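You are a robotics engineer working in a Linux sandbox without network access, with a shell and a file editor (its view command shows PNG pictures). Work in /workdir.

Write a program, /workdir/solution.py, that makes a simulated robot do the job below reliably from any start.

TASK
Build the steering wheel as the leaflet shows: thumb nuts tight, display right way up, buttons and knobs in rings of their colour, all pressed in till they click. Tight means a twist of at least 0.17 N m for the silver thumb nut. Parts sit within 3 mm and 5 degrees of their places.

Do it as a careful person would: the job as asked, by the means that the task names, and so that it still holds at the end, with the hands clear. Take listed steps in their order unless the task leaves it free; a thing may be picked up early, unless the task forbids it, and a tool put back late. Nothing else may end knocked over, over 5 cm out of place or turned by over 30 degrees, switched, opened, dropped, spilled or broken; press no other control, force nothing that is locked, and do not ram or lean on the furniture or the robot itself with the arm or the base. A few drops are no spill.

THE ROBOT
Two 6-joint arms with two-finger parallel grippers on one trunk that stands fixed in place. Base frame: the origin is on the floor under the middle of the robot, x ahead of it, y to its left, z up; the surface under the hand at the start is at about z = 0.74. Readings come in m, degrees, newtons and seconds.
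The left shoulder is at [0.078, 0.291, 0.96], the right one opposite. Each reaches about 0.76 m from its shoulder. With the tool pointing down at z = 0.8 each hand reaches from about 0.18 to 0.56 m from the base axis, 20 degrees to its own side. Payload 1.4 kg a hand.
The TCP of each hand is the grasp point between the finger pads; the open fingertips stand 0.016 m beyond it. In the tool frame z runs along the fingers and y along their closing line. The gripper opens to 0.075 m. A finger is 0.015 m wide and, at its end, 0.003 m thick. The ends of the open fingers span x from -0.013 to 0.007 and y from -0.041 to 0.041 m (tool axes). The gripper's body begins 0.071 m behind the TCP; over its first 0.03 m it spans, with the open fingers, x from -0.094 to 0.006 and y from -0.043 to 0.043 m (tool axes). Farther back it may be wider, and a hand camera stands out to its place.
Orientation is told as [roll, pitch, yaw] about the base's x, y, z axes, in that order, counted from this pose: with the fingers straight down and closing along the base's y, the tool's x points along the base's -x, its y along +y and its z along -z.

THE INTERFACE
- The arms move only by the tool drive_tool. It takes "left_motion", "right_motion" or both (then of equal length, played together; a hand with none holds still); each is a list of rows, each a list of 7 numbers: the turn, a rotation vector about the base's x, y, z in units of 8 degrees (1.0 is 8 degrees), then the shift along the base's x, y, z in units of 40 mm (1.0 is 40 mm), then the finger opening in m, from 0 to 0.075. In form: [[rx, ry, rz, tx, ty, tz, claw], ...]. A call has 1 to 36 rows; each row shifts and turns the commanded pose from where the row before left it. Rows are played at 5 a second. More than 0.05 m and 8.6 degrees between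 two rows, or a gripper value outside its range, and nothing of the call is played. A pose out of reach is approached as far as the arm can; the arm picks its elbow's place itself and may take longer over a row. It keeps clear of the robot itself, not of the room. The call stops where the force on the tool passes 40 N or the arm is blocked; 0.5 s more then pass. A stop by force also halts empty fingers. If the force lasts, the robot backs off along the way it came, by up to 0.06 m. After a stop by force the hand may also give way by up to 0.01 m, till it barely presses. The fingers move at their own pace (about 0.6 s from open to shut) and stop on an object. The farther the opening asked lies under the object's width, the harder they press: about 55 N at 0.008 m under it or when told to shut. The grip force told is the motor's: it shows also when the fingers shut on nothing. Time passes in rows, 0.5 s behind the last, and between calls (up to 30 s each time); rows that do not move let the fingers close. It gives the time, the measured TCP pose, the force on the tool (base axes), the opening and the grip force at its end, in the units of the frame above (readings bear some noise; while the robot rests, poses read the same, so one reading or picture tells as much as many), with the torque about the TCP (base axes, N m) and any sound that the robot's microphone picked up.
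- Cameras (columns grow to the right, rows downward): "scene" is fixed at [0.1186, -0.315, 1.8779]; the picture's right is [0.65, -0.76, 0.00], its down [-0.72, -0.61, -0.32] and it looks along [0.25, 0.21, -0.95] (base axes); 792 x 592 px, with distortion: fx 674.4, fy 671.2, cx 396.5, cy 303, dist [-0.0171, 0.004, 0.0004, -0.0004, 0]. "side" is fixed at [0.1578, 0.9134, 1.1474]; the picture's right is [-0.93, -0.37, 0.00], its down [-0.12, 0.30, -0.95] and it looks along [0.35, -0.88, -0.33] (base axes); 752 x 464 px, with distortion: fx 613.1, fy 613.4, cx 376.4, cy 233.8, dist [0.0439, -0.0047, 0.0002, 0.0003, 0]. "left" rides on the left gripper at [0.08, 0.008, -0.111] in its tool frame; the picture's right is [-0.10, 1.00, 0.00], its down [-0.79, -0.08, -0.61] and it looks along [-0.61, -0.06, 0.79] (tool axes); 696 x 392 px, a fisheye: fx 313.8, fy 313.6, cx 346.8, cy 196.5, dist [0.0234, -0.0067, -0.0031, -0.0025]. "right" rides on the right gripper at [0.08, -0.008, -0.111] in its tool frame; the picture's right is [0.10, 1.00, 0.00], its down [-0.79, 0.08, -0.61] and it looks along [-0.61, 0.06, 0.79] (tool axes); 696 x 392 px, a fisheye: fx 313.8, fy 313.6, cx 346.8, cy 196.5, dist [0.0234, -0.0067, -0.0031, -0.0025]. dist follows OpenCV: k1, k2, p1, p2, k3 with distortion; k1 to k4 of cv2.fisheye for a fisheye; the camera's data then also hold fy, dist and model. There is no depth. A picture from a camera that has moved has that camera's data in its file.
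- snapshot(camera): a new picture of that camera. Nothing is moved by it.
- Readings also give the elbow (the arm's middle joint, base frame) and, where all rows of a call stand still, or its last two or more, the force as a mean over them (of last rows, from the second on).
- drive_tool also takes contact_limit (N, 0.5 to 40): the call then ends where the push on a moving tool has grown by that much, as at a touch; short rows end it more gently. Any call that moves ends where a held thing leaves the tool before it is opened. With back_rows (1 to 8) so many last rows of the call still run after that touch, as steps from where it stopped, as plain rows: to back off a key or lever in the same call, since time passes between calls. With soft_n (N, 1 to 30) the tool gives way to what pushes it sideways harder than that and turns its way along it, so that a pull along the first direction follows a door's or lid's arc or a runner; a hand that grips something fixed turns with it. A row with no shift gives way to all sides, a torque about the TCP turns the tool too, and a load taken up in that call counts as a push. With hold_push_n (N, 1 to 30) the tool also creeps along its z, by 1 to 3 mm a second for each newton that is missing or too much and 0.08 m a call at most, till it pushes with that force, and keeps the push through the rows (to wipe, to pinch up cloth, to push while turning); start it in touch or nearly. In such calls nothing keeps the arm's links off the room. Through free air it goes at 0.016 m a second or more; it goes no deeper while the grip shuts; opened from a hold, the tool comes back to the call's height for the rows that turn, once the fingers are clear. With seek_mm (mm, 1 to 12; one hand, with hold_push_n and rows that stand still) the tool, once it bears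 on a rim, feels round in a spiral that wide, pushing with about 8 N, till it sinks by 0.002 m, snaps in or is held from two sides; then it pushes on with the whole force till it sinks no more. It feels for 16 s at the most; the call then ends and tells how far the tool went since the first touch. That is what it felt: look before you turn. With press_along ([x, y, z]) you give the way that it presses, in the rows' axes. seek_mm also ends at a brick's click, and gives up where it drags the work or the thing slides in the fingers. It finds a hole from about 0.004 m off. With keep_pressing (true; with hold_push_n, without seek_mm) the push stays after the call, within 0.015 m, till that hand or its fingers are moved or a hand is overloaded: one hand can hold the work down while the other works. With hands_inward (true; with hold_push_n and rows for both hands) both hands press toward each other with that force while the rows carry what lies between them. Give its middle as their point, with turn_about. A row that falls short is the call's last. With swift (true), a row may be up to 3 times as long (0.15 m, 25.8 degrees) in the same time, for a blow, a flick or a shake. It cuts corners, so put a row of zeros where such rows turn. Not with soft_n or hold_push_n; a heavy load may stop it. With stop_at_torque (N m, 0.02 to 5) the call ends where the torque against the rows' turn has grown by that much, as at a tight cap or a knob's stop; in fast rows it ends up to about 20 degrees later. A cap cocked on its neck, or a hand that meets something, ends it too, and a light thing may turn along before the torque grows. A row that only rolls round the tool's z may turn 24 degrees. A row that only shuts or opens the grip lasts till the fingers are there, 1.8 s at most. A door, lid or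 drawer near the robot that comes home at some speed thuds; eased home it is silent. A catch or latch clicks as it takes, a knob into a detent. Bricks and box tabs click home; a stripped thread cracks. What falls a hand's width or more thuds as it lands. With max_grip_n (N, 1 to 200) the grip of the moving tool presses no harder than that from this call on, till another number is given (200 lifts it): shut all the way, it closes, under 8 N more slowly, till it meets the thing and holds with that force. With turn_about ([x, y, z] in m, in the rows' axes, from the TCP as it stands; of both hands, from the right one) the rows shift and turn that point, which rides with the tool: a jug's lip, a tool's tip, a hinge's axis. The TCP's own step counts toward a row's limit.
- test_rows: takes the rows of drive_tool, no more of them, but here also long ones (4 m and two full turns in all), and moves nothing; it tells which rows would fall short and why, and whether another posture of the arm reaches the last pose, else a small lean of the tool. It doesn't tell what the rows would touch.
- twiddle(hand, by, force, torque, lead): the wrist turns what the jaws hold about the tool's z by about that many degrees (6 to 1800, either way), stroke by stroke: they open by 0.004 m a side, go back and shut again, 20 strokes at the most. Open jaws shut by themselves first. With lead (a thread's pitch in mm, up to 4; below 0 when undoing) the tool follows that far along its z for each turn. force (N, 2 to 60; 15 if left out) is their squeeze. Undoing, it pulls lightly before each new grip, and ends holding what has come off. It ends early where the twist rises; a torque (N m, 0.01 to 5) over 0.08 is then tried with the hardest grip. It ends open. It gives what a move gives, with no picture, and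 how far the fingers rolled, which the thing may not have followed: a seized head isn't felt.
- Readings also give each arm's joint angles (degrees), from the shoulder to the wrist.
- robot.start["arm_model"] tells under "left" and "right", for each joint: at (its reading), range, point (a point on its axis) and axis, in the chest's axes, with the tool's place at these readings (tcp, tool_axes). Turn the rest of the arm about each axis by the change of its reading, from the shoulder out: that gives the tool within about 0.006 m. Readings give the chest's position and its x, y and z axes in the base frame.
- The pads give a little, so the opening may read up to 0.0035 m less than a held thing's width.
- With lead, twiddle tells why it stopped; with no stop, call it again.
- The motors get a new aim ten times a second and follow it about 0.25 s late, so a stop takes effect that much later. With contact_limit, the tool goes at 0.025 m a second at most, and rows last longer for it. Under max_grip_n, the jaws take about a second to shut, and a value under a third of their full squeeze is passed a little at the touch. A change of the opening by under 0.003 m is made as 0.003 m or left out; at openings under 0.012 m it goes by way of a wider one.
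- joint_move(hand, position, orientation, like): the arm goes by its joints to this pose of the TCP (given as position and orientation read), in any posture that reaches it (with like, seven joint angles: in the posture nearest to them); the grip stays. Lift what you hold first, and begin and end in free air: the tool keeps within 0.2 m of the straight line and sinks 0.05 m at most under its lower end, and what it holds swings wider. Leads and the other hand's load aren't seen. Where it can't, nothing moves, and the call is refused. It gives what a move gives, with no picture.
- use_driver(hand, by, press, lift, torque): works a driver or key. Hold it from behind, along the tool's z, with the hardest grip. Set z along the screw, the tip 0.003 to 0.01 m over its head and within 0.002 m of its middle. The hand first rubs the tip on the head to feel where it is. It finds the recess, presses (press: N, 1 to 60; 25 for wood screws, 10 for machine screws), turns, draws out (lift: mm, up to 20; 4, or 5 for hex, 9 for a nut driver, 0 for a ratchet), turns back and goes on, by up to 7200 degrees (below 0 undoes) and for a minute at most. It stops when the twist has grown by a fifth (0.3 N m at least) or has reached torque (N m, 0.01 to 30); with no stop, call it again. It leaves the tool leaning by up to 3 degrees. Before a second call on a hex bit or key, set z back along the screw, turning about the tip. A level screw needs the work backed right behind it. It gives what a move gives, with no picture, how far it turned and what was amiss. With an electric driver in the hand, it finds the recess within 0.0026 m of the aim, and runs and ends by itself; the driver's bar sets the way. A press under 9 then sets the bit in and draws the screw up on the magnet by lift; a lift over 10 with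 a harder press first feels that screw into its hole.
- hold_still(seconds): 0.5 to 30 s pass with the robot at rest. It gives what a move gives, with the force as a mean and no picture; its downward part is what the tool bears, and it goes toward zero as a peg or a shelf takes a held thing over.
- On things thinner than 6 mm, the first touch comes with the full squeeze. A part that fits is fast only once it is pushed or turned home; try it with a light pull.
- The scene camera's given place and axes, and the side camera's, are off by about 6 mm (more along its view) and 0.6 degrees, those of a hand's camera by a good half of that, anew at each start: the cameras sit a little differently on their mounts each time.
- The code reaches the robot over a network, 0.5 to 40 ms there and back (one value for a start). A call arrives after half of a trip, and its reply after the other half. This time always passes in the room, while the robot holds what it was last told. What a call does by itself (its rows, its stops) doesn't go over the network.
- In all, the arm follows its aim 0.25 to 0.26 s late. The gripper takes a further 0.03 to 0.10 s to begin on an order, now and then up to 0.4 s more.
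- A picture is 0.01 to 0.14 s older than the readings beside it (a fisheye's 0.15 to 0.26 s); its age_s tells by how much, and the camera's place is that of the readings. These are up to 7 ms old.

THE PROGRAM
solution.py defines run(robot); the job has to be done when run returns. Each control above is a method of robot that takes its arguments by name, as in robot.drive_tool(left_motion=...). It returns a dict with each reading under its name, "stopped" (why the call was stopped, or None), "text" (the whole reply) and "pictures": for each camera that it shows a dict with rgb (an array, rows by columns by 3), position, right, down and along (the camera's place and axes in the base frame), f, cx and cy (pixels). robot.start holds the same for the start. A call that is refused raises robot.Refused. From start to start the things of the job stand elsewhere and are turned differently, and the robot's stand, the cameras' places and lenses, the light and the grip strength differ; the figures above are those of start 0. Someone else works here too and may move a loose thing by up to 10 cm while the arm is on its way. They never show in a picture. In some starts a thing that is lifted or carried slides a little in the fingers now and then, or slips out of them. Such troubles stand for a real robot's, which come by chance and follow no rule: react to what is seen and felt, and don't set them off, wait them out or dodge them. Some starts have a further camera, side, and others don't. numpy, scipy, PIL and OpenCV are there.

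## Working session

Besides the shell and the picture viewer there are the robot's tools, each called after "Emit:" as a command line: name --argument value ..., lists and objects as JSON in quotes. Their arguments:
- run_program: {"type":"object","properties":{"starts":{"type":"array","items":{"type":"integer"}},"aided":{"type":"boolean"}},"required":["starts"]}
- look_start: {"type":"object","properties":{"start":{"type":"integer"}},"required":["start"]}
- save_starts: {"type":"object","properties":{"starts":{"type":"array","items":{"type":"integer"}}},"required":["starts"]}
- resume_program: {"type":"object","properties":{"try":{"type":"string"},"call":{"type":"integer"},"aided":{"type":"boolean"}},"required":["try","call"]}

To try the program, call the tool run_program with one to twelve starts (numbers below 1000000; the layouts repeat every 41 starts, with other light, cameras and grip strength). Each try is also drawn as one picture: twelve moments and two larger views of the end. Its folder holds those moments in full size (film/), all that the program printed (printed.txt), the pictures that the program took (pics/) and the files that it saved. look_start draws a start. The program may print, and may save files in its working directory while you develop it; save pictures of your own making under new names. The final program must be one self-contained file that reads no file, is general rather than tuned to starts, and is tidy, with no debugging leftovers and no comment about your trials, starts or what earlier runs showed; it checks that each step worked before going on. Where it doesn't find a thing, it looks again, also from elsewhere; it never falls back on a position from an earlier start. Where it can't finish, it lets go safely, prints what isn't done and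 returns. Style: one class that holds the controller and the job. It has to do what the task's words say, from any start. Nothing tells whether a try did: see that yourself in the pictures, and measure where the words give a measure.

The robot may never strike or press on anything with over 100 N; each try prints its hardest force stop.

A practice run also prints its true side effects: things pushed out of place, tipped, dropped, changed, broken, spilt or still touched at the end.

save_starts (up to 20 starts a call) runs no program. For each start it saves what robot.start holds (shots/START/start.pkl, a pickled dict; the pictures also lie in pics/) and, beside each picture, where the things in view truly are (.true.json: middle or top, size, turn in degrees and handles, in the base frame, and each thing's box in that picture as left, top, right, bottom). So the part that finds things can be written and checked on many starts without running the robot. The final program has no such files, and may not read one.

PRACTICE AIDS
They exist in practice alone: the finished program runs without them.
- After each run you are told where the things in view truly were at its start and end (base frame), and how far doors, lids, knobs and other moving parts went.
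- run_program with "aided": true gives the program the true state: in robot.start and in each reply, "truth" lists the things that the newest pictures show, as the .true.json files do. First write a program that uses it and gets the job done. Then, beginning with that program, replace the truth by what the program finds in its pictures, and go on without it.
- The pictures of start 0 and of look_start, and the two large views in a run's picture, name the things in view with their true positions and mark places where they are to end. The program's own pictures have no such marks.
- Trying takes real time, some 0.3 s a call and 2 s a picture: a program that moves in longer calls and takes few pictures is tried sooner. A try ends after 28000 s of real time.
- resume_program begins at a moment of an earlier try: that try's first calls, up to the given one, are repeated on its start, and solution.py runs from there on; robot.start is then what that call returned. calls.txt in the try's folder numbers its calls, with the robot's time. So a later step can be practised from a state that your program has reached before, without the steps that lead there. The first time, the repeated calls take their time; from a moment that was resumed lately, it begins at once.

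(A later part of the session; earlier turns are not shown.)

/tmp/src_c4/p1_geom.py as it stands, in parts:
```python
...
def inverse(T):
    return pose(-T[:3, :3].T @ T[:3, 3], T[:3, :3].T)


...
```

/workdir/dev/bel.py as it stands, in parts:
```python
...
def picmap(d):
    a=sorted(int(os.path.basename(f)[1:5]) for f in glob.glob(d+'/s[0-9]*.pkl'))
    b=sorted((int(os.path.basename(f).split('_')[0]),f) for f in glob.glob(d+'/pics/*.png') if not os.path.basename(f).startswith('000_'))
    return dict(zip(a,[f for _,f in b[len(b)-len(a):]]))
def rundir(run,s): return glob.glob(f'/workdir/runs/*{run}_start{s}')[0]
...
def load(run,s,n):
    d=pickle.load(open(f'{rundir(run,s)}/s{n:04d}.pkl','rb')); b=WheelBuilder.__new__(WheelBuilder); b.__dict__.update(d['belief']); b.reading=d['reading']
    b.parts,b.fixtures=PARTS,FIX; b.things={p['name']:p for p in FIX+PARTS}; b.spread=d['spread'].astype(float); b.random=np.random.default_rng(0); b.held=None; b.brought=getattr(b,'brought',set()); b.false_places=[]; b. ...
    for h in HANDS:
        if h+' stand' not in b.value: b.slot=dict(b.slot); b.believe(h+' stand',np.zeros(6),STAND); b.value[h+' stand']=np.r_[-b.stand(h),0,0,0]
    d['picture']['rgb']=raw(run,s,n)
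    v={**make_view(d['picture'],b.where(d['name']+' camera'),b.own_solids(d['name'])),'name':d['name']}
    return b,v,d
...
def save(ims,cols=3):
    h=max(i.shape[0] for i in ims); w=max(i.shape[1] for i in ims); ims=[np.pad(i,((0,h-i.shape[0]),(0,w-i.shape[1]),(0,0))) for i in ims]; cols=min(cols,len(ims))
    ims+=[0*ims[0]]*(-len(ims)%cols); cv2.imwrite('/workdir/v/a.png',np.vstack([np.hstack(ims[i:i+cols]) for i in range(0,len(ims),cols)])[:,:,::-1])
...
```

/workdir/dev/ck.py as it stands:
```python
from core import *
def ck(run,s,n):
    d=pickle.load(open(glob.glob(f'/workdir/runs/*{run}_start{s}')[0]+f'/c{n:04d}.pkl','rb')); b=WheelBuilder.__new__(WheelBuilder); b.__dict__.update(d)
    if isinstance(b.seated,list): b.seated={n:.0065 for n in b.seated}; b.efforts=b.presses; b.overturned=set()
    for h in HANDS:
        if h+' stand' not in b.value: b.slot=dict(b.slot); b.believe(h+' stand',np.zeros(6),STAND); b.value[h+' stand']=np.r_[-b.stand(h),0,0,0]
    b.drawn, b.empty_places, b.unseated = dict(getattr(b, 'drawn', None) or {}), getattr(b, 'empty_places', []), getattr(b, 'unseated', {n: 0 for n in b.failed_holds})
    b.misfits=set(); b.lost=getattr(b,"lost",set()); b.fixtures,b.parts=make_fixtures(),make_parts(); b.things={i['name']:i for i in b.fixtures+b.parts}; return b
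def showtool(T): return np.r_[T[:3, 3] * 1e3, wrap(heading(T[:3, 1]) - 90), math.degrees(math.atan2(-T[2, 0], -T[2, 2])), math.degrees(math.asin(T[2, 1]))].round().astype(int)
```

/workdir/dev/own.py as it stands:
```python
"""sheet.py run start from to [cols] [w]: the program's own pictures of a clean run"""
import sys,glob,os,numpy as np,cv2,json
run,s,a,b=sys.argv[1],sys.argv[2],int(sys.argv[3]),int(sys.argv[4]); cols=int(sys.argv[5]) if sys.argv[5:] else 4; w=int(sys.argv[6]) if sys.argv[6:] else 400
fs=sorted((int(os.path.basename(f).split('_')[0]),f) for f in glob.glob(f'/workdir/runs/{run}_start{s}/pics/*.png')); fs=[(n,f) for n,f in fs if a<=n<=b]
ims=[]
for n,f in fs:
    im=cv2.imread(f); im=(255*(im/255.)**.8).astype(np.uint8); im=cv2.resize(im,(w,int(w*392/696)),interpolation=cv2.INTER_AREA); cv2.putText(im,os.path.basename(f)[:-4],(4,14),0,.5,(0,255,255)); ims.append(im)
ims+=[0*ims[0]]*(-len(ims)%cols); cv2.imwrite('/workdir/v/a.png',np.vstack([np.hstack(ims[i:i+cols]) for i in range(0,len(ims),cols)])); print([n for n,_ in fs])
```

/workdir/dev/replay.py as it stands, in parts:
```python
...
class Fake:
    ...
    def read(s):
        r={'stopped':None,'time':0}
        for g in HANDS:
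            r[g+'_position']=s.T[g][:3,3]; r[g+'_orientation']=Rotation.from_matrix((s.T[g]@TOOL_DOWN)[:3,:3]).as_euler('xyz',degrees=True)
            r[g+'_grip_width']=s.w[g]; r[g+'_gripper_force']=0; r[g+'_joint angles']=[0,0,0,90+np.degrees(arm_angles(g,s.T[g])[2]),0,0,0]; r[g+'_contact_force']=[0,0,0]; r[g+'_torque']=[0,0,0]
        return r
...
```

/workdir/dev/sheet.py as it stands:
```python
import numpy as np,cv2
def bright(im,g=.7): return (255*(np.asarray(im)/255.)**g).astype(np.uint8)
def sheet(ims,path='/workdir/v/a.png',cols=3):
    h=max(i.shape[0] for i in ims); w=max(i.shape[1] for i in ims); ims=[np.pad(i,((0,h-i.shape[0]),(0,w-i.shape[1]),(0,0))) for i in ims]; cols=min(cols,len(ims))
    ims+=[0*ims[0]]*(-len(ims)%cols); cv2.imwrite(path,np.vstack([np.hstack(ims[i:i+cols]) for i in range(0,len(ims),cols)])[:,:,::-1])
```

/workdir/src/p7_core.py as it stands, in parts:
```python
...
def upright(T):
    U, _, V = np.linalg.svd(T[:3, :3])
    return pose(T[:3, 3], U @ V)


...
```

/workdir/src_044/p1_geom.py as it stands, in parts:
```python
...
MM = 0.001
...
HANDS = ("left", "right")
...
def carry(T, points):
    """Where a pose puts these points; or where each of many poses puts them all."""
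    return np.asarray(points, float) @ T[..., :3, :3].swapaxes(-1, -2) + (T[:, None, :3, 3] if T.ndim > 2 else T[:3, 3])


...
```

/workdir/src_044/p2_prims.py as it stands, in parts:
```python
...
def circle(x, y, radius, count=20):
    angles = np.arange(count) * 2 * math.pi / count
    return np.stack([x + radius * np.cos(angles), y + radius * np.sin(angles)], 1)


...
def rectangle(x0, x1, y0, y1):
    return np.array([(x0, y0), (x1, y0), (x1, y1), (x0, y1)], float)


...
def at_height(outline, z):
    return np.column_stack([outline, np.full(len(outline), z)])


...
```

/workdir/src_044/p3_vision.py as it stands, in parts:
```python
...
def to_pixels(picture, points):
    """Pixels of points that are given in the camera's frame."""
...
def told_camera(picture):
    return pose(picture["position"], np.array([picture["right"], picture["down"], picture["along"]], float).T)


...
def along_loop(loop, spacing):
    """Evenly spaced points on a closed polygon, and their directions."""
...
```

View /workdir/v/a.png

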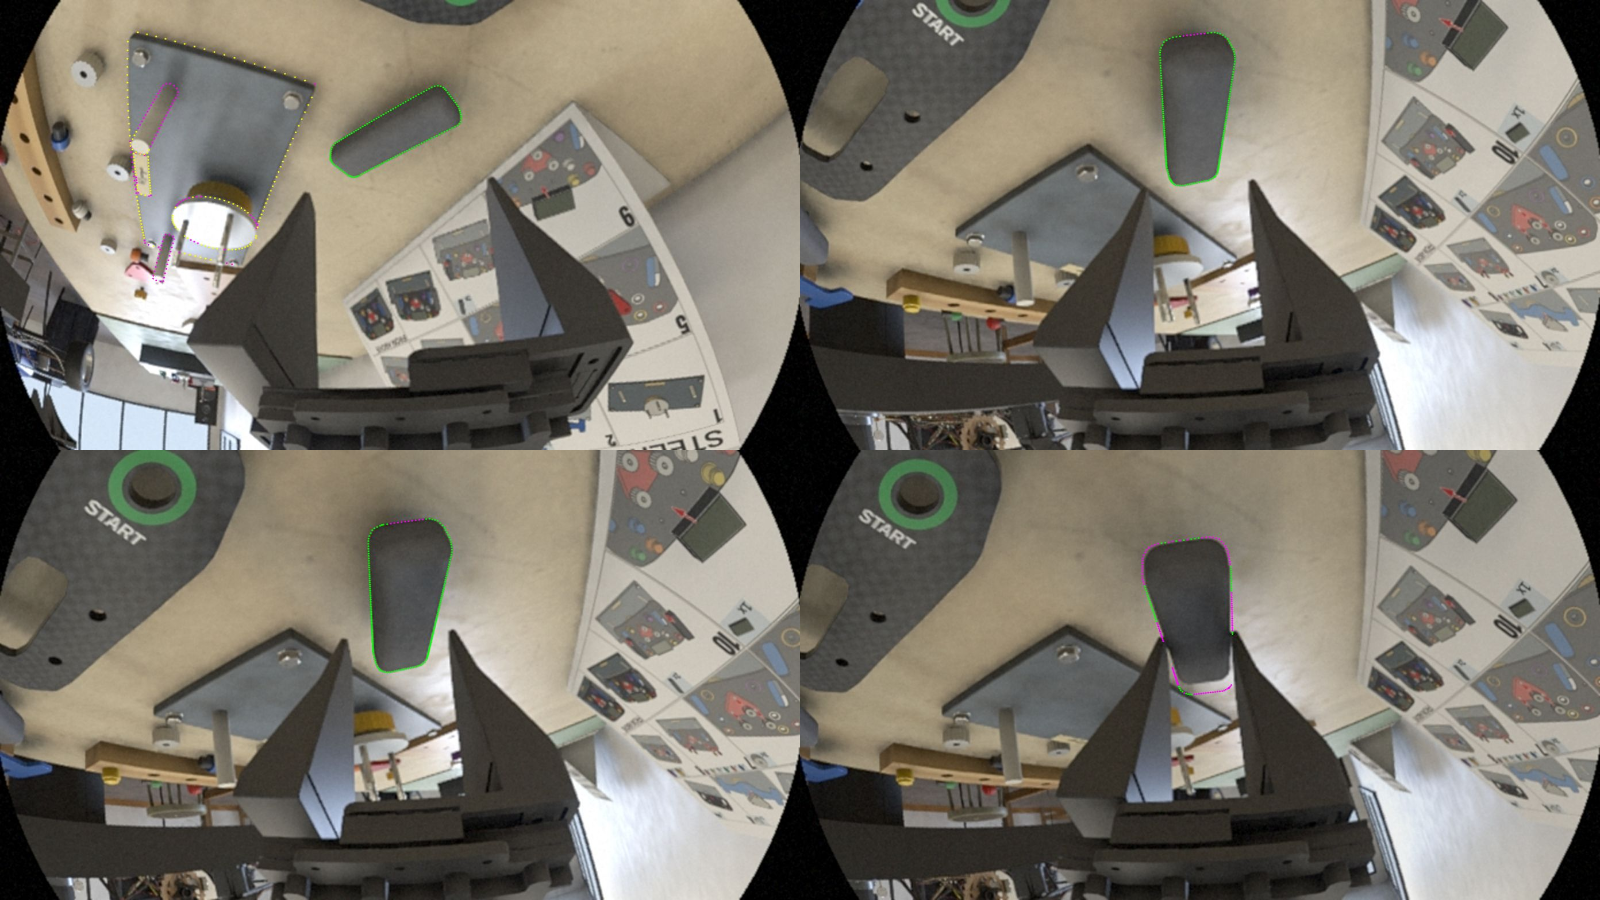

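```bash
cd /workdir; cat > dev/cost_stats.py <<'E'
import glob,re,collections,sys
rows=[];drags=[];ways=[]
for f in sorted(glob.glob('/workdir/runs/0*/log.txt')):
    run=int(f.split('/')[-2][:3])
    if run<30: continue
    t=open(f).read()
    blocks=re.split(r'\n(?=\[\d+\] ====)',t)
    for b in blocks[1:]:
        head=b.split('\n')[0]; name=re.sub(r'\[\d+\] ==== ','',head); name=re.sub(r'( aside)? +t\d+','',name).strip()
        pl=re.findall(r'plan -> (\w+) cost ([\d.]+) tool \[([^\]]*)\] rel pitch \d+ w[\d.]+ (.*)',b)
        tr=re.findall(r'TROUBLE in (\w+) (.*)',b)
        if 'in the way' in b: ways.append((f.split('/')[-2],head,pl[-1] if pl else None,re.findall(r'plan_load -> (.*)',b),[x[1] for x in tr]))
        if ' drag ' in b or '  drag' in b: drags.append((f.split('/')[-2],head,re.findall(r'plan_drag -> (.*)',b),[x[1] for x in tr]))
        elif pl and ' draw ' not in b: rows.append((f.split('/')[-2],head,name,float(pl[-1][1]),pl[-1][2],pl[-1][3],[x[1] for x in tr]))
for lo,hi in ((0,1),(1,2),(2,2.5),(2.5,3),(3,3.5),(3.5,4),(4,5),(5,99)):
    for kind in ('long','round'):
        s=[r for r in rows if lo<=r[3]<hi and (('grip' in r[2] or 'display' in r[2])==(kind=='long'))]
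        c=collections.Counter(re.sub(r'the (left |right |thumb |\w+ )?(grip|button|knob|display|nut \d|plate|bar|spacer)','X',r[6][0]) for r in s if r[6])
        print(lo,hi,kind,len(s),'bad',sum(bool(r[6]) for r in s),c.most_common(4))
print('DRAGS',len(drags))
for d in drags: print(d)
print('WAYS')
for d in ways: print(d)
E
python dev/cost_stats.py | cut -c1-330
```

```text
0 1 long 199 bad 42 [('X slipped out of the fingers', 34), ('X does not go in', 2), ('X does not show under the fingers', 2), ('X has turned in the fingers', 2)]
0 1 round 720 bad 123 [('X slipped out of the fingers', 45), ('X is not where it was', 27), ('X is not tight', 18), ('X does not show under the fingers', 8)]
1 2 long 82 bad 20 [('X slipped out of the fingers', 6), ('X does not show under the fingers', 5), ('X is not where it was', 3), ('X has turned in the fingers', 3)]
1 2 round 153 bad 19 [('X is not where it was', 7), ('X is held askew', 4), ('X does not show under the fingers', 3), ('the arm was stopped on its way', 1)]
2 2.5 long 66 bad 17 [('X does not show under the fingers', 8), ('X is not where it was', 7), ('X slipped out of the fingers', 2)]
2 2.5 round 30 bad 3 [('X is not where it was', 2), ('X is held askew', 1)]
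2.5 3 long 66 bad 11 [('X slipped out of the fingers', 4), ('X does not show under the fingers', 3), ('X is not where it was', 2), ('something is in the way under X', 1)]
2.5 3 round 15 bad 4 [('the fingers did not shut on X', 1), ('the fingers met something beside X', 1), ('X does not show under the fingers', 1), ('X is not where it was', 1)]
3 3.5 long 25 bad 4 [('X does not sit at its seat', 1), ('X slipped out of the fingers', 1), ('X is not where it was', 1), ('X is held askew', 1)]
3 3.5 round 6 bad 2 [('X is not where it was', 1), ('the fingers did not shut on X', 1)]
3.5 4 long 11 bad 2 [('X does not show under the fingers', 1), ('X is not where it was', 1)]
3.5 4 round 8 bad 3 [('X is not where it was', 2), ('X does not show under the fingers', 1)]
4 5 long 12 bad 4 [('X slipped out of the fingers', 2), ('the fingers met something beside X', 1), ('X is not where it was', 1)]
4 5 round 2 bad 1 [('X does not sit at its seat', 1)]
5 99 long 18 bad 15 [('the fingers did not shut on X', 10), ('X is not where it was', 3), ('X slipped out of the fingers', 1), ('X does not show under the fingers', 1)]
5 99 round 0 bad 0 []
DRAGS 33
('034_start63', '[464] ==== left grip  t936', ['left tool [ 186 -113  852    0    0  -10] move [ 0. 70.  0.] from [ 165 -141  791   75   78] to [170 -74 791  85  78]'], ['the left grip does not show under the fingers'])
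('034_start63', '[534] ==== left grip  t1139', ['left tool [ 189 -217  781  -60   10  -50] move [ 0. 70.  0.] from [ 170 -248  754   90   90] to [ 170 -178  754   90   90]'], ['the left grip does not show under the fingers'])
('034_start66', '[408] ==== thumb nut 2  t797', ['left tool [409  74 771 -90 -20  50] move [-49.5  49.5   0. ] from [418  78 748 117   0] to [368 127 748 117   0]'], [])
('034_start66', '[756] ==== white button  t1444', ['right tool [408 -27 783  90 -20 -50] move [-49.5 -49.5   0. ] from [ 416  -31  759 -126    0] to [ 367  -80  759 -126    0]'], [])
('034_start66', '[798] ==== white button  t1562', ['right tool [408 -25 784  90 -20 -40] move [-49.5 -49.5   0. ] from [415 -28 759 117   0] to [365 -77 759 117   0]'], [])
('034_start66', '[817] ==== white button  t1626', ['right tool [412 -27 787  90   0 -10] move [-49.5 -49.5   0. ] from [414 -32 759 170   0] to [364 -81 759 170   0]'], ['the white button does not show under the fingers'])
('034_start66', '[831] ==== white button  t1676', [], ['no hand reaches the white button'])
('034_start66', '[836] ==== white button  t1698', ['right tool [408 -34 784  90 -20 -40] move [-49.5 -49.5   0. ] from [ 415  -37  759 -149    0] to [ 365  -87  759 -149    0]'], [])
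('034_start66', '[851] ==== white button  t1738', ['right tool [410 -30 787 150   0 -10] move [-60.6 -35.    0. ] from [415 -31 759 149   0] to [354 -66 759 149   0]'], ['the white button does not show under the fingers'])
('034_start69', '[874] ==== display  t1777', ['right tool [ 622 -492  803  -90    0   30] move [-35.   60.6   0. ] from [ 606 -511  766 -162   89] to [ 603 -457  766 -100   89]'], [])
('034_start77', '[773] ==== left grip  t1496', ['left tool [493 282 782   0   0   0] move [-67.6  18.1   0. ] from [507 303 748  48   0] to [449 303 748   6   0]'], ['the left grip does not show under the fingers'])
('034_start78', '[21] ==== blue button aside t50', ['left tool [202 -73 774 -30 -10 -10] move [ 0. 50.  0.] from [195 -78 749  68  75] to [195 -28 749  68  75]'], [])
('035_start86', '[3] ==== spacer aside t9', ['left tool [656   3 768  60   0 -40] move [ 0. 70.  0.] from [665 -10 740 118   0] to [665  60 740 118   0]'], [])
('035_start86', '[128] ==== spacer  t261', ['right tool [ 622 -321  917  -15   30   10] move [-70.   0.   0.] from [ 616 -318  868   53   40] to [ 546 -318  868   53   40]'], ['the spacer does not show under the fingers'])
('035_start86', '[235] ==== spacer  t498', ['right tool [ 741 -231  804   60   30  -40] move [-49.5  49.5   0. ] from [ 741 -234  757 -176   37] to [ 692 -184  757 -176   37]'], ['the spacer does not show under the fingers'])
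('035_start86', '[285] ==== spacer  t614', ['right tool [ 654 -196  848   30   30  -20] move [-67.6 -18.1   0. ] from [ 650 -198  806   79   31] to [ 583 -216  806   79   31]'], ['the spacer does not show under the fingers'])
('035_start86', '[303] ==== spacer  t651', ['right tool [ 616 -243  911    0   30   10] move [-70.   0.   0.] from [ 609 -241  867   76   39] to [ 539 -241  867   76   39]'], ['the spacer does not show under the fingers'])
('035_start86', '[321] ==== spacer  t686', ['right tool [ 587 -291  940  -75    0   20] move [-70.   0.   0.] from [ 579 -286  894   71   40] to [ 509 -286  894   71   40]'], ['the spacer does not show under the fingers'])
('035_start91', '[3] ==== left grip aside t7', ['right tool [ 780 -450  777   60   30  -60] move [-67.6 -18.1   0. ] from [ 789 -481  748   84    0] to [ 749 -486  748  149    0]'], [])
('035_start93', '[1328] ==== display  t2931', [], ['no hand reaches the display'])
('035_start93', '[1383] ==== display  t3094', ['right tool [ 598 -247  822   15   20  -10] move [-70.   0.   0.] from [ 623 -226  787 -136  156] to [ 561 -241  787 -166  156]'], ['the display does not show under the fingers'])
('035_start93', '[1399] ==== display  t3138', [], ['no hand reaches the display'])
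('035_start93', '[1411] ==== display  t3165', [], ['no hand reaches the display'])
('039_start218', '[55] ==== clamp plate aside t133', ['right tool [ 724 -558  759 -105   30   60] move [-60.6  35.    0. ] from [ 742 -584  740   84    0] to [ 681 -549  740   84    0]'], [])
('039_start218', '[74] ==== clamp plate aside t170', ['right tool [ 704 -545  760 -120    0   50] move [-67.6  18.1   0. ] from [ 722 -567  740   88    0] to [ 655 -549  740   88    0]'], [])
('039_start223', '[187] ==== clamp plate  t369', ['right tool [ 642 -296  764  -45   20   20] move [-48.3 -12.9   0. ] from [ 665 -293  740  -89    0] to [ 616 -306  740  -89    0]'], ['the clamp plate does not show under the fingers'])
('039_start243', '[967] ==== display  t2135', ['right tool [ 716 -475  781 -120  -10   40] move [-70.   0.   0.] from [ 733 -501  752  -78    0] to [ 680 -485  752  -28    0]'], [])
('039_start243', '[983] ==== display  t2174', ['right tool [ 712 -476  781 -120  -10   40] move [-67.6 -18.1   0. ] from [ 729 -502  753  -78    0] to [ 680 -500  753  -20    0]'], [])
('039_start244', '[59] ==== spacer aside t141', ['right tool [ 686 -110  768  -75    0   40] move [-35.  -60.6   0. ] from [ 708 -100  740  174    0] to [ 673 -160  740  174    0]'], [])
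('040_start120', '[100] ==== display aside t201', ['right tool [ 730 -460  780   60   10  -50] move [-70.   0.   0.] from [ 753 -492  752  -65    0] to [ 695 -476  752  -22    0]'], [])
('040_start122', '[96] ==== display aside t194', ['right tool [ 751 -384  783  -90   20   40] move [-67.6 -18.1   0. ] from [ 774 -408  752  -64    0] to [ 719 -406  752  -13    0]'], [])
('040_start161', '[137] ==== display aside t272', ['right tool [ 730 -465  780  -90   10   50] move [-67.6 -18.1   0. ] from [ 754 -488  752  -67    0] to [ 701 -486  752  -15    0]'], [])
('043_start314', '[828] ==== display  t1751', ['right tool [ 726 -232  776   90    0  -50] move [-60.6 -35.    0. ] from [ 747 -262  748  119    0] to [ 703 -276  748  176    0]'], [])
WAYS
('031_start28', '[337] ==== left grip aside t648', ('right', '0.74', ' 293 -663  767  -60    8    0', 'relay'), ['sqTrue w27.3 place [ 292 -666  748  -60    0] tool [ 288 -660  768  -61   44   -1]', 'sqTrue w27.3 place [ 292 -666  748  120    0] tool [ 273 -632  763  -61   43   -1]'], ['something is in the way under the left gri
('034_start74', '[937] ==== left grip  t1834', ('right', '2.71', ' 286 -524  763  -78    0  -20', 'ROUGH 2 22'), ['sqFalse w31.5 place [ 274 -630  748  120    0] tool [ 272 -631  766  -58    1   16]', 'sqFalse w31.5 place [ 400 -594  748  120    0] tool [ 398 -595  766  -58    1   16]'], ['something is in the way under the left 
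('035_start83', '[480] ==== white button  t1000', ('right', '0.14', ' 262 -359  775  -20   -4    0', 'seat'), ['sqTrue w16.3 seat'], ['the white button does not go in', 'the white button is held askew', 'something is in the way under the white button', 'the white button is held askew', 'something is in the way under the white bu
('035_start92', '[735] ==== green button  t1605', ('right', '0.10', '337  77 776  50  24   0', 'seat'), ['sqTrue w16.3 seat'], ['the seat of the green button does not show', 'the green button is held askew', 'the arm was stopped on its way', 'the green button is held askew', 'something is in the way under the green button', 'the
('043_start318', '[956] ==== display  t2023', ('left', '0.82', ' 433 -157  770  -52   44   10', 'seat'), ['sqTrue w44.9 seat'], ['the display does not go in', 'the display is held askew', 'something is in the way under the display', 'the display is held askew', 'something is in the way under the display', 'the display is held as
```

```bash
cd /workdir; cat dev/replay.py; cat build.py; cat dev/ed.py; python - <<'E'
import glob,os
fs=sorted((int(os.path.basename(f).split('_')[0]),f) for f in glob.glob('/workdir/runs/044_start335/pics/*.png'))
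print(len(fs), fs[-130:][::8])
E
grep -c snapshot runs/044_start335/calls.txt; sed -n '1020,1130p' runs/044_start335/calls.txt | tr '\n' ';' | cut -c1-3000
```

```text
"""replay.py run start: the survey of a clean run, from its own pictures"""
import sys,os,pickle,glob,json,time
sys.path.insert(0,'/workdir/dev')
os.makedirs('/tmp/replay',exist_ok=True); os.chdir('/tmp/replay')
exec(compile(''.join(open(f).read() for f in sorted(glob.glob(os.environ.get('SRC','/workdir/src')+'/p*.py')))+'\n'+open('/workdir/dev/hook.py').read(),'src','exec'))
def pic(f):
    p=json.load(open(f[:-4]+'.json')); p['rgb']=cv2.imread(f)[:,:,::-1].copy(); return p
MOUNT={h:pose((0.08,0.008*side_of(h),-0.111)) for h in HANDS}
class Done(Exception): pass
class Fake:
    class Refused(Exception): pass
    def __init__(s,run,st):
        d=f'/workdir/runs/{run}_start{st}/pics/'; s.files=[f for n,f in sorted((int(os.path.basename(f).split('_')[0]),f) for f in glob.glob(d+'*.png')) if n>0]
        ref=pickle.load(open('/workdir/shots/0/start.pkl','rb')); s.T={}; s.w={h:.075 for h in HANDS}; pics={}
        for h in HANDS:
            m=inverse(told_tool(ref,h))@upright(told_camera(ref['pictures'][h])); pics[h]=pic(d+f'000_{h}.png'); s.T[h]=upright(told_camera(pics[h]))@inverse(m)
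        s.start={**s.read(),'pictures':pics}
    def read(s):
        r={'stopped':None,'time':0}
        for g in HANDS:
            r[g+'_position']=s.T[g][:3,3]; r[g+'_orientation']=Rotation.from_matrix((s.T[g]@TOOL_DOWN)[:3,:3]).as_euler('xyz',degrees=True)
            r[g+'_grip_width']=s.w[g]; r[g+'_gripper_force']=0; r[g+'_joint angles']=[0,0,0,90+np.degrees(arm_angles(g,s.T[g])[2]),0,0,0]; r[g+'_contact_force']=[0,0,0]; r[g+'_torque']=[0,0,0]
        return r
    def drive_tool(s,**k):
        h='left' if 'left_motion' in k else 'right'
        for row in k[h+'_motion']: row=np.array(row); s.T[h]=nudge(s.T[h],np.r_[row[3:6]*.04,np.radians(row[:3]*8)]); s.w[h]=row[6]
        return s.read()
    def hold_still(s,seconds): return s.read()
    def snapshot(s,camera):
        f=s.files.pop(0); say('PIC',os.path.basename(f))
        if not f.endswith(camera+'.png'): raise Done(f)
        return {'pictures':{camera:pic(f)}}
if __name__=='__main__':
    run=sys.argv[1]
    for st in sys.argv[2:]:
        _log=open(f'log{st}.txt','w'); _state['calls']=0; PICS=len(sys.argv)==3; b=WheelBuilder(Fake(run,st))
        try: b.survey()
        except Done as e: print('diverged',e)
        print(st,'calls',_state['calls'],'missing',set(b.things)-b.known,'leaflet',show(b.where('leaflet')) if 'leaflet' in b.known else None,'in jig',show(inverse(b.where('jig'))@b.where('leaflet')) if 'leaflet' in b.known else None,flush=True)
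        pickle.dump({k:v for k,v in b.__dict__.items() if k not in('robot','parts','fixtures','things') and not callable(v)},open(f'b{st}.pkl','wb'))
import sys,glob,base64,zlib
"""build.py [dev script ... @state.pkl]: joins the sources; with a script, adds the practice hooks and that script"""
s=''.join(open(f).read() for f in sorted(glob.glob('/workdir/src/p*.py')))
for f in sys.argv[1:]:
    if f==sys.argv[1]: s+='\n\n'+open('/workdir/dev/hook.py').read()
    if f.startswith('@'): s+='\n\nSTATE = '+repr(base64.b64encode(zlib.compress(open(f[1:],'rb').read())))+'\n'
    elif '=' in f: s+='\n'+f+'\n'
    elif f!='-': s+='\n\n'+open(f).read()
open('/workdir/solution.py','w').write(s)
def sub(f,a,b,cnt=1):
    f='/workdir/'+f; s=open(f).read(); assert a in s,(f,a[:60]); open(f,'w').write(s.replace(a,b,cnt))
def between(f,a,b,new):
    f='/workdir/'+f; s=open(f).read(); i=s.index(a); j=s.index(b,i+1) if b else len(s); open(f,'w').write(s[:i]+new+s[j:])
P1,P2,P3,P4,P5,P6,P7,P8,P9=['src/'+n+'.py' for n in 'p1_geom p2_prims p3_vision p4_arm p5_parts p6_find p7_core p8_job p9_steps'.split()]
HOOK='dev/hook.py'
369 [(947, '/workdir/runs/044_start335/pics/947_right.png'), (976, '/workdir/runs/044_start335/pics/976_right.png'), (999, '/workdir/runs/044_start335/pics/999_right.png'), (1030, '/workdir/runs/044_start335/pics/1030_left.png'), (1060, '/workdir/runs/044_start335/pics/1060_left.png'), (1097, '/workdir/runs/044_start335/pics/1097_right.png'), (1127, '/workdir/runs/044_start335/pics/1127_right.png'), (1160, '/workdir/runs/044_start335/pics/1160_right.png'), (1186, '/workdir/runs/044_start335/pics/1186_right.png'), (1209, '/workdir/runs/044_start335/pics/1209_right.png'), (1243, '/workdir/runs/044_start335/pics/1243_right.png'), (1268, '/workdir/runs/044_start335/pics/1268_right.png'),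 (1282, '/workdir/runs/044_start335/pics/1282_right.png'), (1296, '/workdir/runs/044_start335/pics/1296_right.png'), (1312, '/workdir/runs/044_start335/pics/1312_left.png'), (1330, '/workdir/runs/044_start335/pics/1330_left.png'), (1349, '/workdir/runs/044_start335/pics/1349_left.png')]
365
1020 2067.5 s hold_still;1021 2067.5 s snapshot;1022 2071.2 s drive_tool;1023 2072.4 s hold_still;1024 2072.4 s snapshot;1025 2075.0 s drive_tool;1026 2078.8 s drive_tool;1027 2078.8 s snapshot;1028 2081.7 s drive_tool;1029 2081.7 s snapshot;1030 2084.1 s drive_tool;1031 2085.8 s drive_tool;1032 2087.6 s drive_tool;1033 2090.9 s drive_tool;1034 2090.9 s snapshot;1035 2095.2 s drive_tool;1036 2095.2 s snapshot;1037 2097.5 s drive_tool;1038 2100.9 s drive_tool;1039 2102.1 s hold_still;1040 2102.1 s snapshot;1041 2105.0 s drive_tool;1042 2106.2 s hold_still;1043 2106.2 s snapshot;1044 2108.8 s drive_tool;1045 2110.6 s drive_tool;1046 2112.3 s drive_tool;1047 2115.3 s drive_tool;1048 2115.3 s snapshot;1049 2119.5 s drive_tool;1050 2119.5 s snapshot;1051 2121.4 s drive_tool;1052 2125.8 s drive_tool;1053 2125.8 s snapshot;1054 2128.7 s drive_tool;1055 2128.7 s snapshot;1056 2130.6 s drive_tool;1057 2132.3 s drive_tool;1058 2133.6 s drive_tool;1059 2134.8 s drive_tool;1060 2136.5 s drive_tool;1061 2139.9 s drive_tool;1062 2141.1 s hold_still;1063 2141.2 s snapshot;1064 2144.9 s drive_tool;1065 2146.1 s hold_still;1066 2146.1 s snapshot;1067 2148.4 s drive_tool;1068 2152.0 s drive_tool;1069 2152.0 s snapshot;1070 2154.2 s drive_tool;1071 2155.4 s hold_still;1072 2155.4 s snapshot;1073 2157.2 s drive_tool;1074 2159.0 s drive_tool;1075 2159.9 s drive_tool;1076 2161.8 s drive_tool;1077 2163.0 s hold_still;1078 2163.1 s snapshot;1079 2170.1 s drive_tool;1080 2170.1 s snapshot;1081 2172.6 s drive_tool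;1082 2174.8 s drive_tool;1083 2176.5 s drive_tool;1084 2182.2 s drive_tool;1085 2183.4 s hold_still;1086 2183.4 s snapshot;1087 2185.8 s drive_tool;1088 2187.9 s drive_tool;1089 2189.6 s drive_tool;1090 2190.5 s drive_tool;1091 2192.3 s drive_tool;1092 2195.8 s drive_tool;1093 2197.0 s hold_still;1094 2197.0 s snapshot;1095 2200.3 s drive_tool;1096 2200.3 s snapshot;1097 2203.6 s drive_tool;1098 2206.1 s drive_tool;1099 2207.3 s hold_still;1100 2207.4 s snapshot;1101 2210.1 s drive_tool;1102 2211.3 s hold_still;1103 2211.4 s snapshot;1104 2213.4 s hold_still;1105 2214.6 s hold_still;1106 2214.6 s snapshot;1107 2217.1 s drive_tool;1108 2220.5 s drive_tool;1109 2221.7 s hold_still;1110 2221.7 s snapshot;1111 2225.5 s drive_tool;1112 2225.5 s snapshot;1113 2228.5 s drive_tool;1114 2231.1 s drive_tool;1115 2231.1 s snapshot;1116 2233.4 s hold_still;1117 2233.4 s snapshot;1118 2235.9 s drive_tool;1119 2239.3 s drive_tool;1120 2240.5 s hold_still;1121 2240.5 s snapshot;1122 2244.2 s drive_tool;1123 2244.2 s snapshot;1124 2247.1 s drive_tool;1125 2249.6 s drive_tool;1126 2249.7 s snapshot;1127 2251.6 s hold_still;1128 2251.7 s snapshot;1129 2254.1 s drive_tool;1130 2257.4 s drive_tool;
```

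```bash
cd /workdir; python dev/own.py 044 335 1075 1180 6 320
```

```text
[1080, 1084, 1087, 1090, 1092, 1097, 1099, 1103, 1107, 1112, 1114, 1117, 1119, 1127, 1130, 1133, 1136, 1142, 1144, 1150, 1158, 1160, 1164, 1167, 1170, 1175, 1177, 1180]
```

View /workdir/v/a.png

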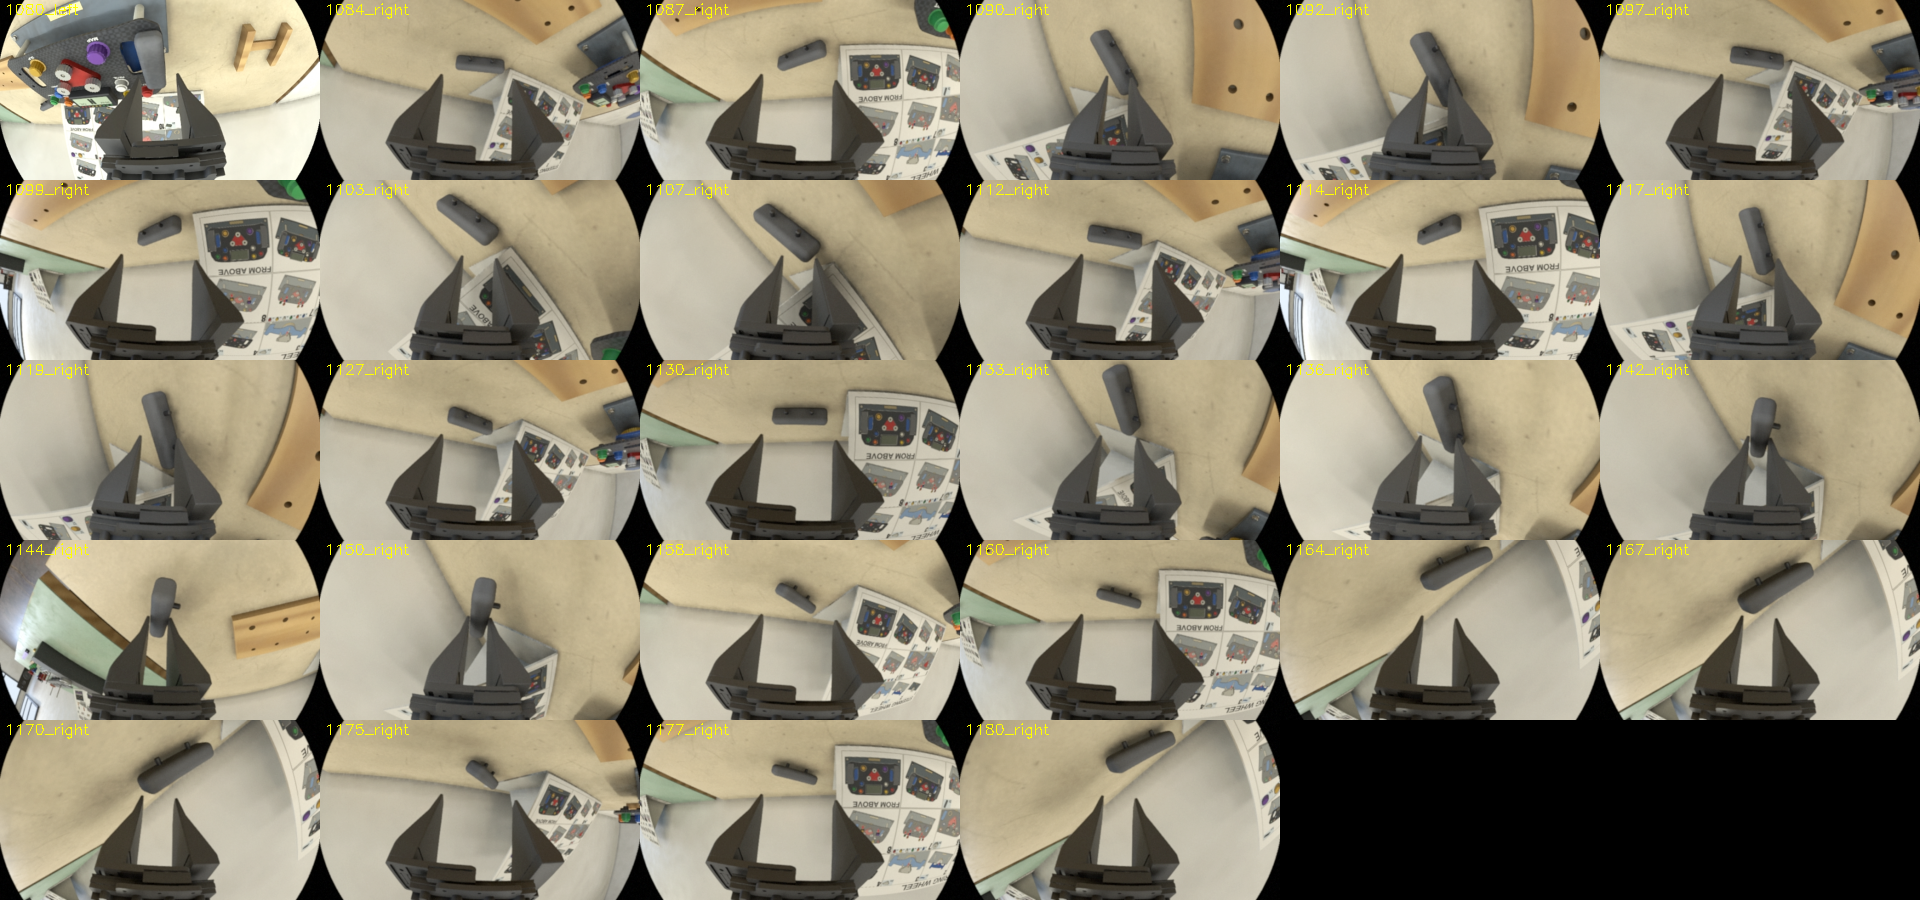

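```bash
cd /workdir; cat dev/bel.py; cat dev/plans.py | head -60; cat dev/smoke.py; ls runs/043_start314/*.pkl | wc -l; ls runs/043_start314/pics | head -5
```

```text
from core import *
import os,functools
PARTS=make_parts(); FIX=make_fixtures()
@functools.lru_cache(None)
def picmap(d):
    a=sorted(int(os.path.basename(f)[1:5]) for f in glob.glob(d+'/s[0-9]*.pkl'))
    b=sorted((int(os.path.basename(f).split('_')[0]),f) for f in glob.glob(d+'/pics/*.png') if not os.path.basename(f).startswith('000_'))
    return dict(zip(a,[f for _,f in b[len(b)-len(a):]]))
def rundir(run,s): return glob.glob(f'/workdir/runs/*{run}_start{s}')[0]
def raw(run,s,n): return cv2.imread(picmap(rundir(run,s))[n])[:,:,::-1].copy()
def load(run,s,n):
    d=pickle.load(open(f'{rundir(run,s)}/s{n:04d}.pkl','rb')); b=WheelBuilder.__new__(WheelBuilder); b.__dict__.update(d['belief']); b.reading=d['reading']
    b.parts,b.fixtures=PARTS,FIX; b.things={p['name']:p for p in FIX+PARTS}; b.spread=d['spread'].astype(float); b.random=np.random.default_rng(0); b.held=None; b.brought=getattr(b,'brought',set()); b.false_places=[]; b.lost=getattr(b,'lost',set()); b.failed_holds={n:[] for n in b.things}; b.overturned=set(); b.misfits=set(); b.drawn={}; b.empty_places=[]; b.unseated={n:0 for n in b.things}
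    for h in HANDS:
        if h+' stand' not in b.value: b.slot=dict(b.slot); b.believe(h+' stand',np.zeros(6),STAND); b.value[h+' stand']=np.r_[-b.stand(h),0,0,0]
    d['picture']['rgb']=raw(run,s,n)
    v={**make_view(d['picture'],b.where(d['name']+' camera'),b.own_solids(d['name'])),'name':d['name']}
    return b,v,d
def rect(v,T,x0,x1,y0,y1,k=3):
    X,Y=np.meshgrid(np.arange(x0,x1,1/k),np.arange(y1,y0,-1/k))
    P=carry(T,np.stack([X,Y,0*X],-1)*MM); px=to_pixels(v['picture'],carry(inverse(v['camera']),P))
    return cv2.remap(v['picture']['rgb'],px[...,0].astype(np.float32),px[...,1].astype(np.float32),cv2.INTER_CUBIC)
def grid(im,x0,x1,y0,y1,k=3,step=20):
    im=im.copy()
    for x in range(int(np.ceil(x0/step))*step,x1,step): cv2.line(im,(int((x-x0)*k),0),(int((x-x0)*k),8),(255,255,0)); cv2.putText(im,str(x),(int((x-x0)*k)-10,20),0,.35,(255,255,0))
    for y in range(int(np.ceil(y0/step))*step,y1,step): cv2.line(im,(0,int((y1-y)*k)),(8,int((y1-y)*k)),(255,255,0)); cv2.putText(im,str(y),(10,int((y1-y)*k)+4),0,.35,(255,255,0))
    return im
def save(ims,cols=3):
    h=max(i.shape[0] for i in ims); w=max(i.shape[1] for i in ims); ims=[np.pad(i,((0,h-i.shape[0]),(0,w-i.shape[1]),(0,0))) for i in ims]; cols=min(cols,len(ims))
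    ims+=[0*ims[0]]*(-len(ims)%cols); cv2.imwrite('/workdir/v/a.png',np.vstack([np.hstack(ims[i:i+cols]) for i in range(0,len(ims),cols)])[:,:,::-1])
def crop(im,x0,y0,x1,y1,z,g=.6): return cv2.resize((255*(im[y0:y1,x0:x1]/255.)**g).astype(np.uint8),None,fx=z,fy=z,interpolation=cv2.INTER_CUBIC)
from ck import *
import time,re
np.set_printoptions(precision=1,suppress=True,linewidth=200)
def show(T): return np.r_[T[:3, 3] * 1e3, heading(T[:3, 0]), math.degrees(math.acos(min(T[2, 2], 1)))].round().astype(int)
def step(b,name,T=None,depth=4):
    p=b.things[name]
    if T is not None: b.value[name]=T; b.known.add(name); b.carrier[name]=None
    for _ in range(depth):
        t=time.time(); T=b.resting(p); w=b.plan(p,False)
        if w is None:
            try: r=b.plan_drag(p); print('   at',show(T),'DRAG',r[0],showtool(r[1]),r[2]*1e3,show(r[3])); b.value[name]=r[3]; continue
            except Trouble as e: print('   at',show(T),e); return
        tool=T@w['poses']; line=w['poses'][:3,1]
        print('   at',show(T),w['hand'],'cost %.2f'%w['cost'],showtool(tool),'w%.1f'%(w['widths']*1e3),'seat' if w['straight'] else 'relay' if 'lying' in w else 'ROUGH',np.degrees(np.arcsin(line[[0,2]])).round(),'x%.0f'%(w['poses'][0,3]*1e3),end=' ')
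        h=w['hand']; inh=inverse(w['poses']); width=w['widths']-.001
        if is_long(p): width=.0174 if abs(line[2])>.9 else p['holds']['widths'][0]-.001
        elif is_round(p): width=p['holds']['widths'][0]-.001
        sq=squared(p,inh,width); b.angles[h]=b.read_angles(h,shift(z=.035)@tool)
        b.value[name]=inh if sq is None else sq; b.carrier[name]=h; b.held=dict(hand=h,part=p,width=width,square=sq is not None)
        try: pl=b.plan_load(False)
        except Trouble as e: print(e); b.held=None; return
        print('sq',sq is not None,'->','seat' if pl is None else (show(pl),showtool(b.load_at(pl))),'%.0fs'%(time.time()-t),flush=True); b.held=None; b.carrier[name]=None
        if pl is None: return
        tilt=show(pl)[4]
        if is_long(p) and 45<tilt<80:
            if abs(pl[2,0])>.5: pl=pose((*pl[:2,3],TABLE))@spin('z',heading(pl[:3,1])-90)@p['rests'][0]
            else: pl=pose((*pl[:2,3],TABLE))@spin('z',heading(pl[:3,0])+180*(pl[2,1]<0))@p['rests'][1]
        elif is_long(p) and tilt>80: pl=shift(z=-.006)@pl
        b.value[name]=pl
def at(x,y,yaw,rest): return shift(x*MM,y*MM,TABLE)@spin('z',yaw)@rest
def first(run,s,name):
    for l in open(glob.glob(f'/workdir/runs/*{run}_start{s}')[0]+'/log.txt'):
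        m=re.match(r'\[(\d+)\] ==== '+name+'  t',l)
        if m: return ck(run,s,int(m.group(1)))
if __name__=='__main__':
  if sys.argv[1]=='a':
    for s,n in ((49,'yellow button'),(49,'green button'),(21,'red button'),(3,'blue button'),(35,'display'),(80,'display'),(14,'display')):
        print(s,n); step(first('029',s,n),n)
  else:
    b=first('029',29,'right grip'); G=b.things['right grip']['rests']; D=b.things['display']['back']['rests'][0]
    print('r2'); step(b,'right grip',at(385,-447,-51,G[2]))
    print('r3'); step(first('029',2,'right grip'),'right grip',at(530,-167,19,G[3]))
    print('face down'); step(first('029',5,'display'),'display',at(495,143,85,D))
    print('face down'); step(first('029',5,'display'),'display',at(495,143,0,D))
"""runs the job against a perfect stand-in robot without pictures"""
import sys,os,pickle,glob,json,time
os.makedirs('/tmp/smoke',exist_ok=True); os.chdir('/tmp/smoke')
exec(compile(''.join(open(f).read() for f in sorted(glob.glob('/workdir/src/p*.py')))+'\n'+open('/workdir/dev/hook.py').read(),'src','exec'))
PICS=False
def truth(s):
    seen={}
    for f in sorted(glob.glob(f'/workdir/shots/{s}/pics/*.true.json')):
        d=json.load(open(f))
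        for t in (d if isinstance(d,list) else d['things']): seen[(t['name'],tuple(t['centre']))]=t
    return list(seen.values())
class Fake:
    class Refused(Exception): pass
    def __init__(s,st): s.start=st; s.T={h:told_tool(st,h) for h in HANDS}; s.w={h:.075 for h in HANDS}; s.t=0; s.b=None; s.n=0; s.worst=9
    def drive_tool(s,**k):
        h='left' if 'left_motion' in k else 'right'; m=3 if k.get('swift') else 1; r={'stopped':None}
        assert 1<=len(k[h+'_motion'])<=36
        for row in k[h+'_motion']:
            row=np.array(row); assert np.linalg.norm(row[:3])*8<8.6*m and np.linalg.norm(row[3:6])*.04<.05*m and 0<=row[6]<=.075,row
            s.T[h]=nudge(s.T[h],np.r_[row[3:6]*.04,np.radians(row[:3]*8)]); s.w[h]=row[6]; s.t+=.2
            if joint_room(arm_angles(h,s.T[h]))<-1: say('BEYOND',np.degrees(arm_angles(h,s.T[h])))
        s.t+=.5
        if len(k[h+'_motion'])==3 and not np.any(np.abs(k[h+'_motion'][2][:6])>1e-9) and s.b.pressing: r['heard']='snap'
        for g in HANDS:
            r[g+'_position']=s.T[g][:3,3]; r[g+'_orientation']=Rotation.from_matrix((s.T[g]@TOOL_DOWN)[:3,:3]).as_euler('xyz',degrees=True)
            r[g+'_grip_width']=(.021 if .012<s.w[g]<.02 else s.w[g]) if s.w[g]>0 else s.want; r[g+'_gripper_force']=24; r[g+'_joint angles']=[0,0,0,90+np.degrees(arm_angles(g,s.T[g])[2]),0,0,0]; r[g+'_contact_force']=[0,0,0]; r[g+'_torque']=[0,0,.5*(0<s.w[g]<.016)]
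        r['time']=s.t; s.last=r; return r
    def hold_still(s,seconds): return {k:v for k,v in s.last.items() if k!='heard'}
def world(s,yaw0=180):
    st=pickle.load(open(f'/workdir/shots/{s}/start.pkl','rb')); f=Fake(st); f.want=.02; b=WheelBuilder(f); out,b.bare=pickle.load(open(f'/workdir/dev/worlds/world{s}.pkl','rb')); L=truth(s)
    if 'jig' not in out:
        J={0:(.487,-.043),8:(.44,-.11),12:(.49,-.05),20:(.44,-.14),21:(.44,-.04),24:(.44,.0),33:(.49,-.1),37:(.44,-.1),34:(.49,0)}[s]; out['jig']=shift(*J,TABLE)@spin('z',-90)
    for n,d in (('rack',shift(0,-.198)),('tray',shift(.31,.01)),('leaflet',shift(0,.195)@b.fixtures[3]['rests'][0])): out.setdefault(n,out['jig']@d)
    for p in b.parts:
        n=p['name']
        if n not in NAMES: continue
        t=[t for t in L if t['name']==NAMES[n][0]][int(n[-1])-1 if 'nut' in n else 0]
        if t['tilt']>30: out[n]=pose(t['centre'])@spin('z',t['yaw']+yaw0)@spin('y',t['tilt'])@shift(z=-.0005)
        else: out[n]=pose(t['centre'])@spin('z',t['yaw'])@pose(-np.array(NAMES[n][1])*MM)
    b.known=set(out)
    for n,P in out.items(): b.believe(n,P,spread_of(1,1,1,1,1,1))
    b.snap=lambda c:{'name':c}; b.observe=lambda *a,**k:True; b.measure=lambda *a,**k:{'merit':1.0}
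    b.inspect=lambda h,p:b.look_at(h,b.centre(p)); b.search=lambda items:None
    b.seen_at_seat=lambda h,p:np.r_[0,0,.0065*(p['kind']=='nut' and p['name'] not in b.efforts),0,0,0]; b.height_over_seat=lambda:0.0
    pick=b.pick
    def pick2(p,w):
        f.want=(w['widths'] if 'lying' in w else p['holds']['widths'][0] if not is_round(p) or abs(w['poses'][2,1])<.6 else w['widths'])-.001; pick(p,w)
    b.pick=pick2; f.b=b; b.pressing=False; press=b.press
    def press2(h,n,m): b.pressing=True; press(h,n,m); b.pressing=False
    b.press=press2; b.touch_down=lambda h,d: b.glide(h,shift(z=-min(d,.012))@b.tool(h))
    return b
if __name__=='__main__':
    for s in sys.argv[1:]:
        _log=open(f'log{s}.txt','w'); _state['fails']={}; t=time.time(); b=world(int(s)); b.run(); print(s,'robot time %.0f'%b.reading['time'],'calls',_state['calls'],'cpu %.0f'%(time.time()-t),flush=True)
326
000_left.json
000_left.png
000_right.json
000_right.png
000_scene.json
```

```bash
cd /workdir/dev; cat > lfl.py <<'E'
from bel import *
ims=[]
for s in range(308,320):
    try: d=rundir('043',s)
    except IndexError: continue
    ns=sorted(picmap(d)); got=0
    for n in ns[12::3]:
        dd=pickle.load(open(f'{d}/s{n:04d}.pkl','rb'))
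        if dd['name'] not in HANDS or 'leaflet' not in dd['belief']['known']: continue
        T=dd['belief']['value']['leaflet']; cam=upright(told_camera(dd['picture']))
        C=carry(T,np.array([(-210,0,0),(210,0,0)])*MM); L=carry(inverse(cam),C)
        if not any(l[2]>0.08 and np.linalg.norm(l)<.26 and abs(l[0]/l[2])<.9 and -.5<l[1]/l[2]<.15 for l in L): continue
        b,v,dd=load('043',s,n); im=(255*(v['picture']['rgb']/255.)**.7).astype(np.uint8)
        for k,o in enumerate((rectangle(-210,210,0,297),)):
            P=carry(T,along_loop(at_height(o,0)*MM,.005)[0]); Q=carry(inverse(v['camera']),P); Q=Q[Q[:,2]>.02]
            for p in to_pixels(v['picture'],Q): cv2.circle(im,tuple(np.round(p*8).astype(int)),8,(255,0,255),-1,cv2.LINE_AA,3)
        cv2.putText(im,f'{s} {n}',(5,20),0,.7,(0,255,255),2); ims.append(cv2.resize(im,(522,294))); got+=1
        if got>=1: break
save(ims,3); print(len(ims))
E
python lfl.py
```

```text
3
```

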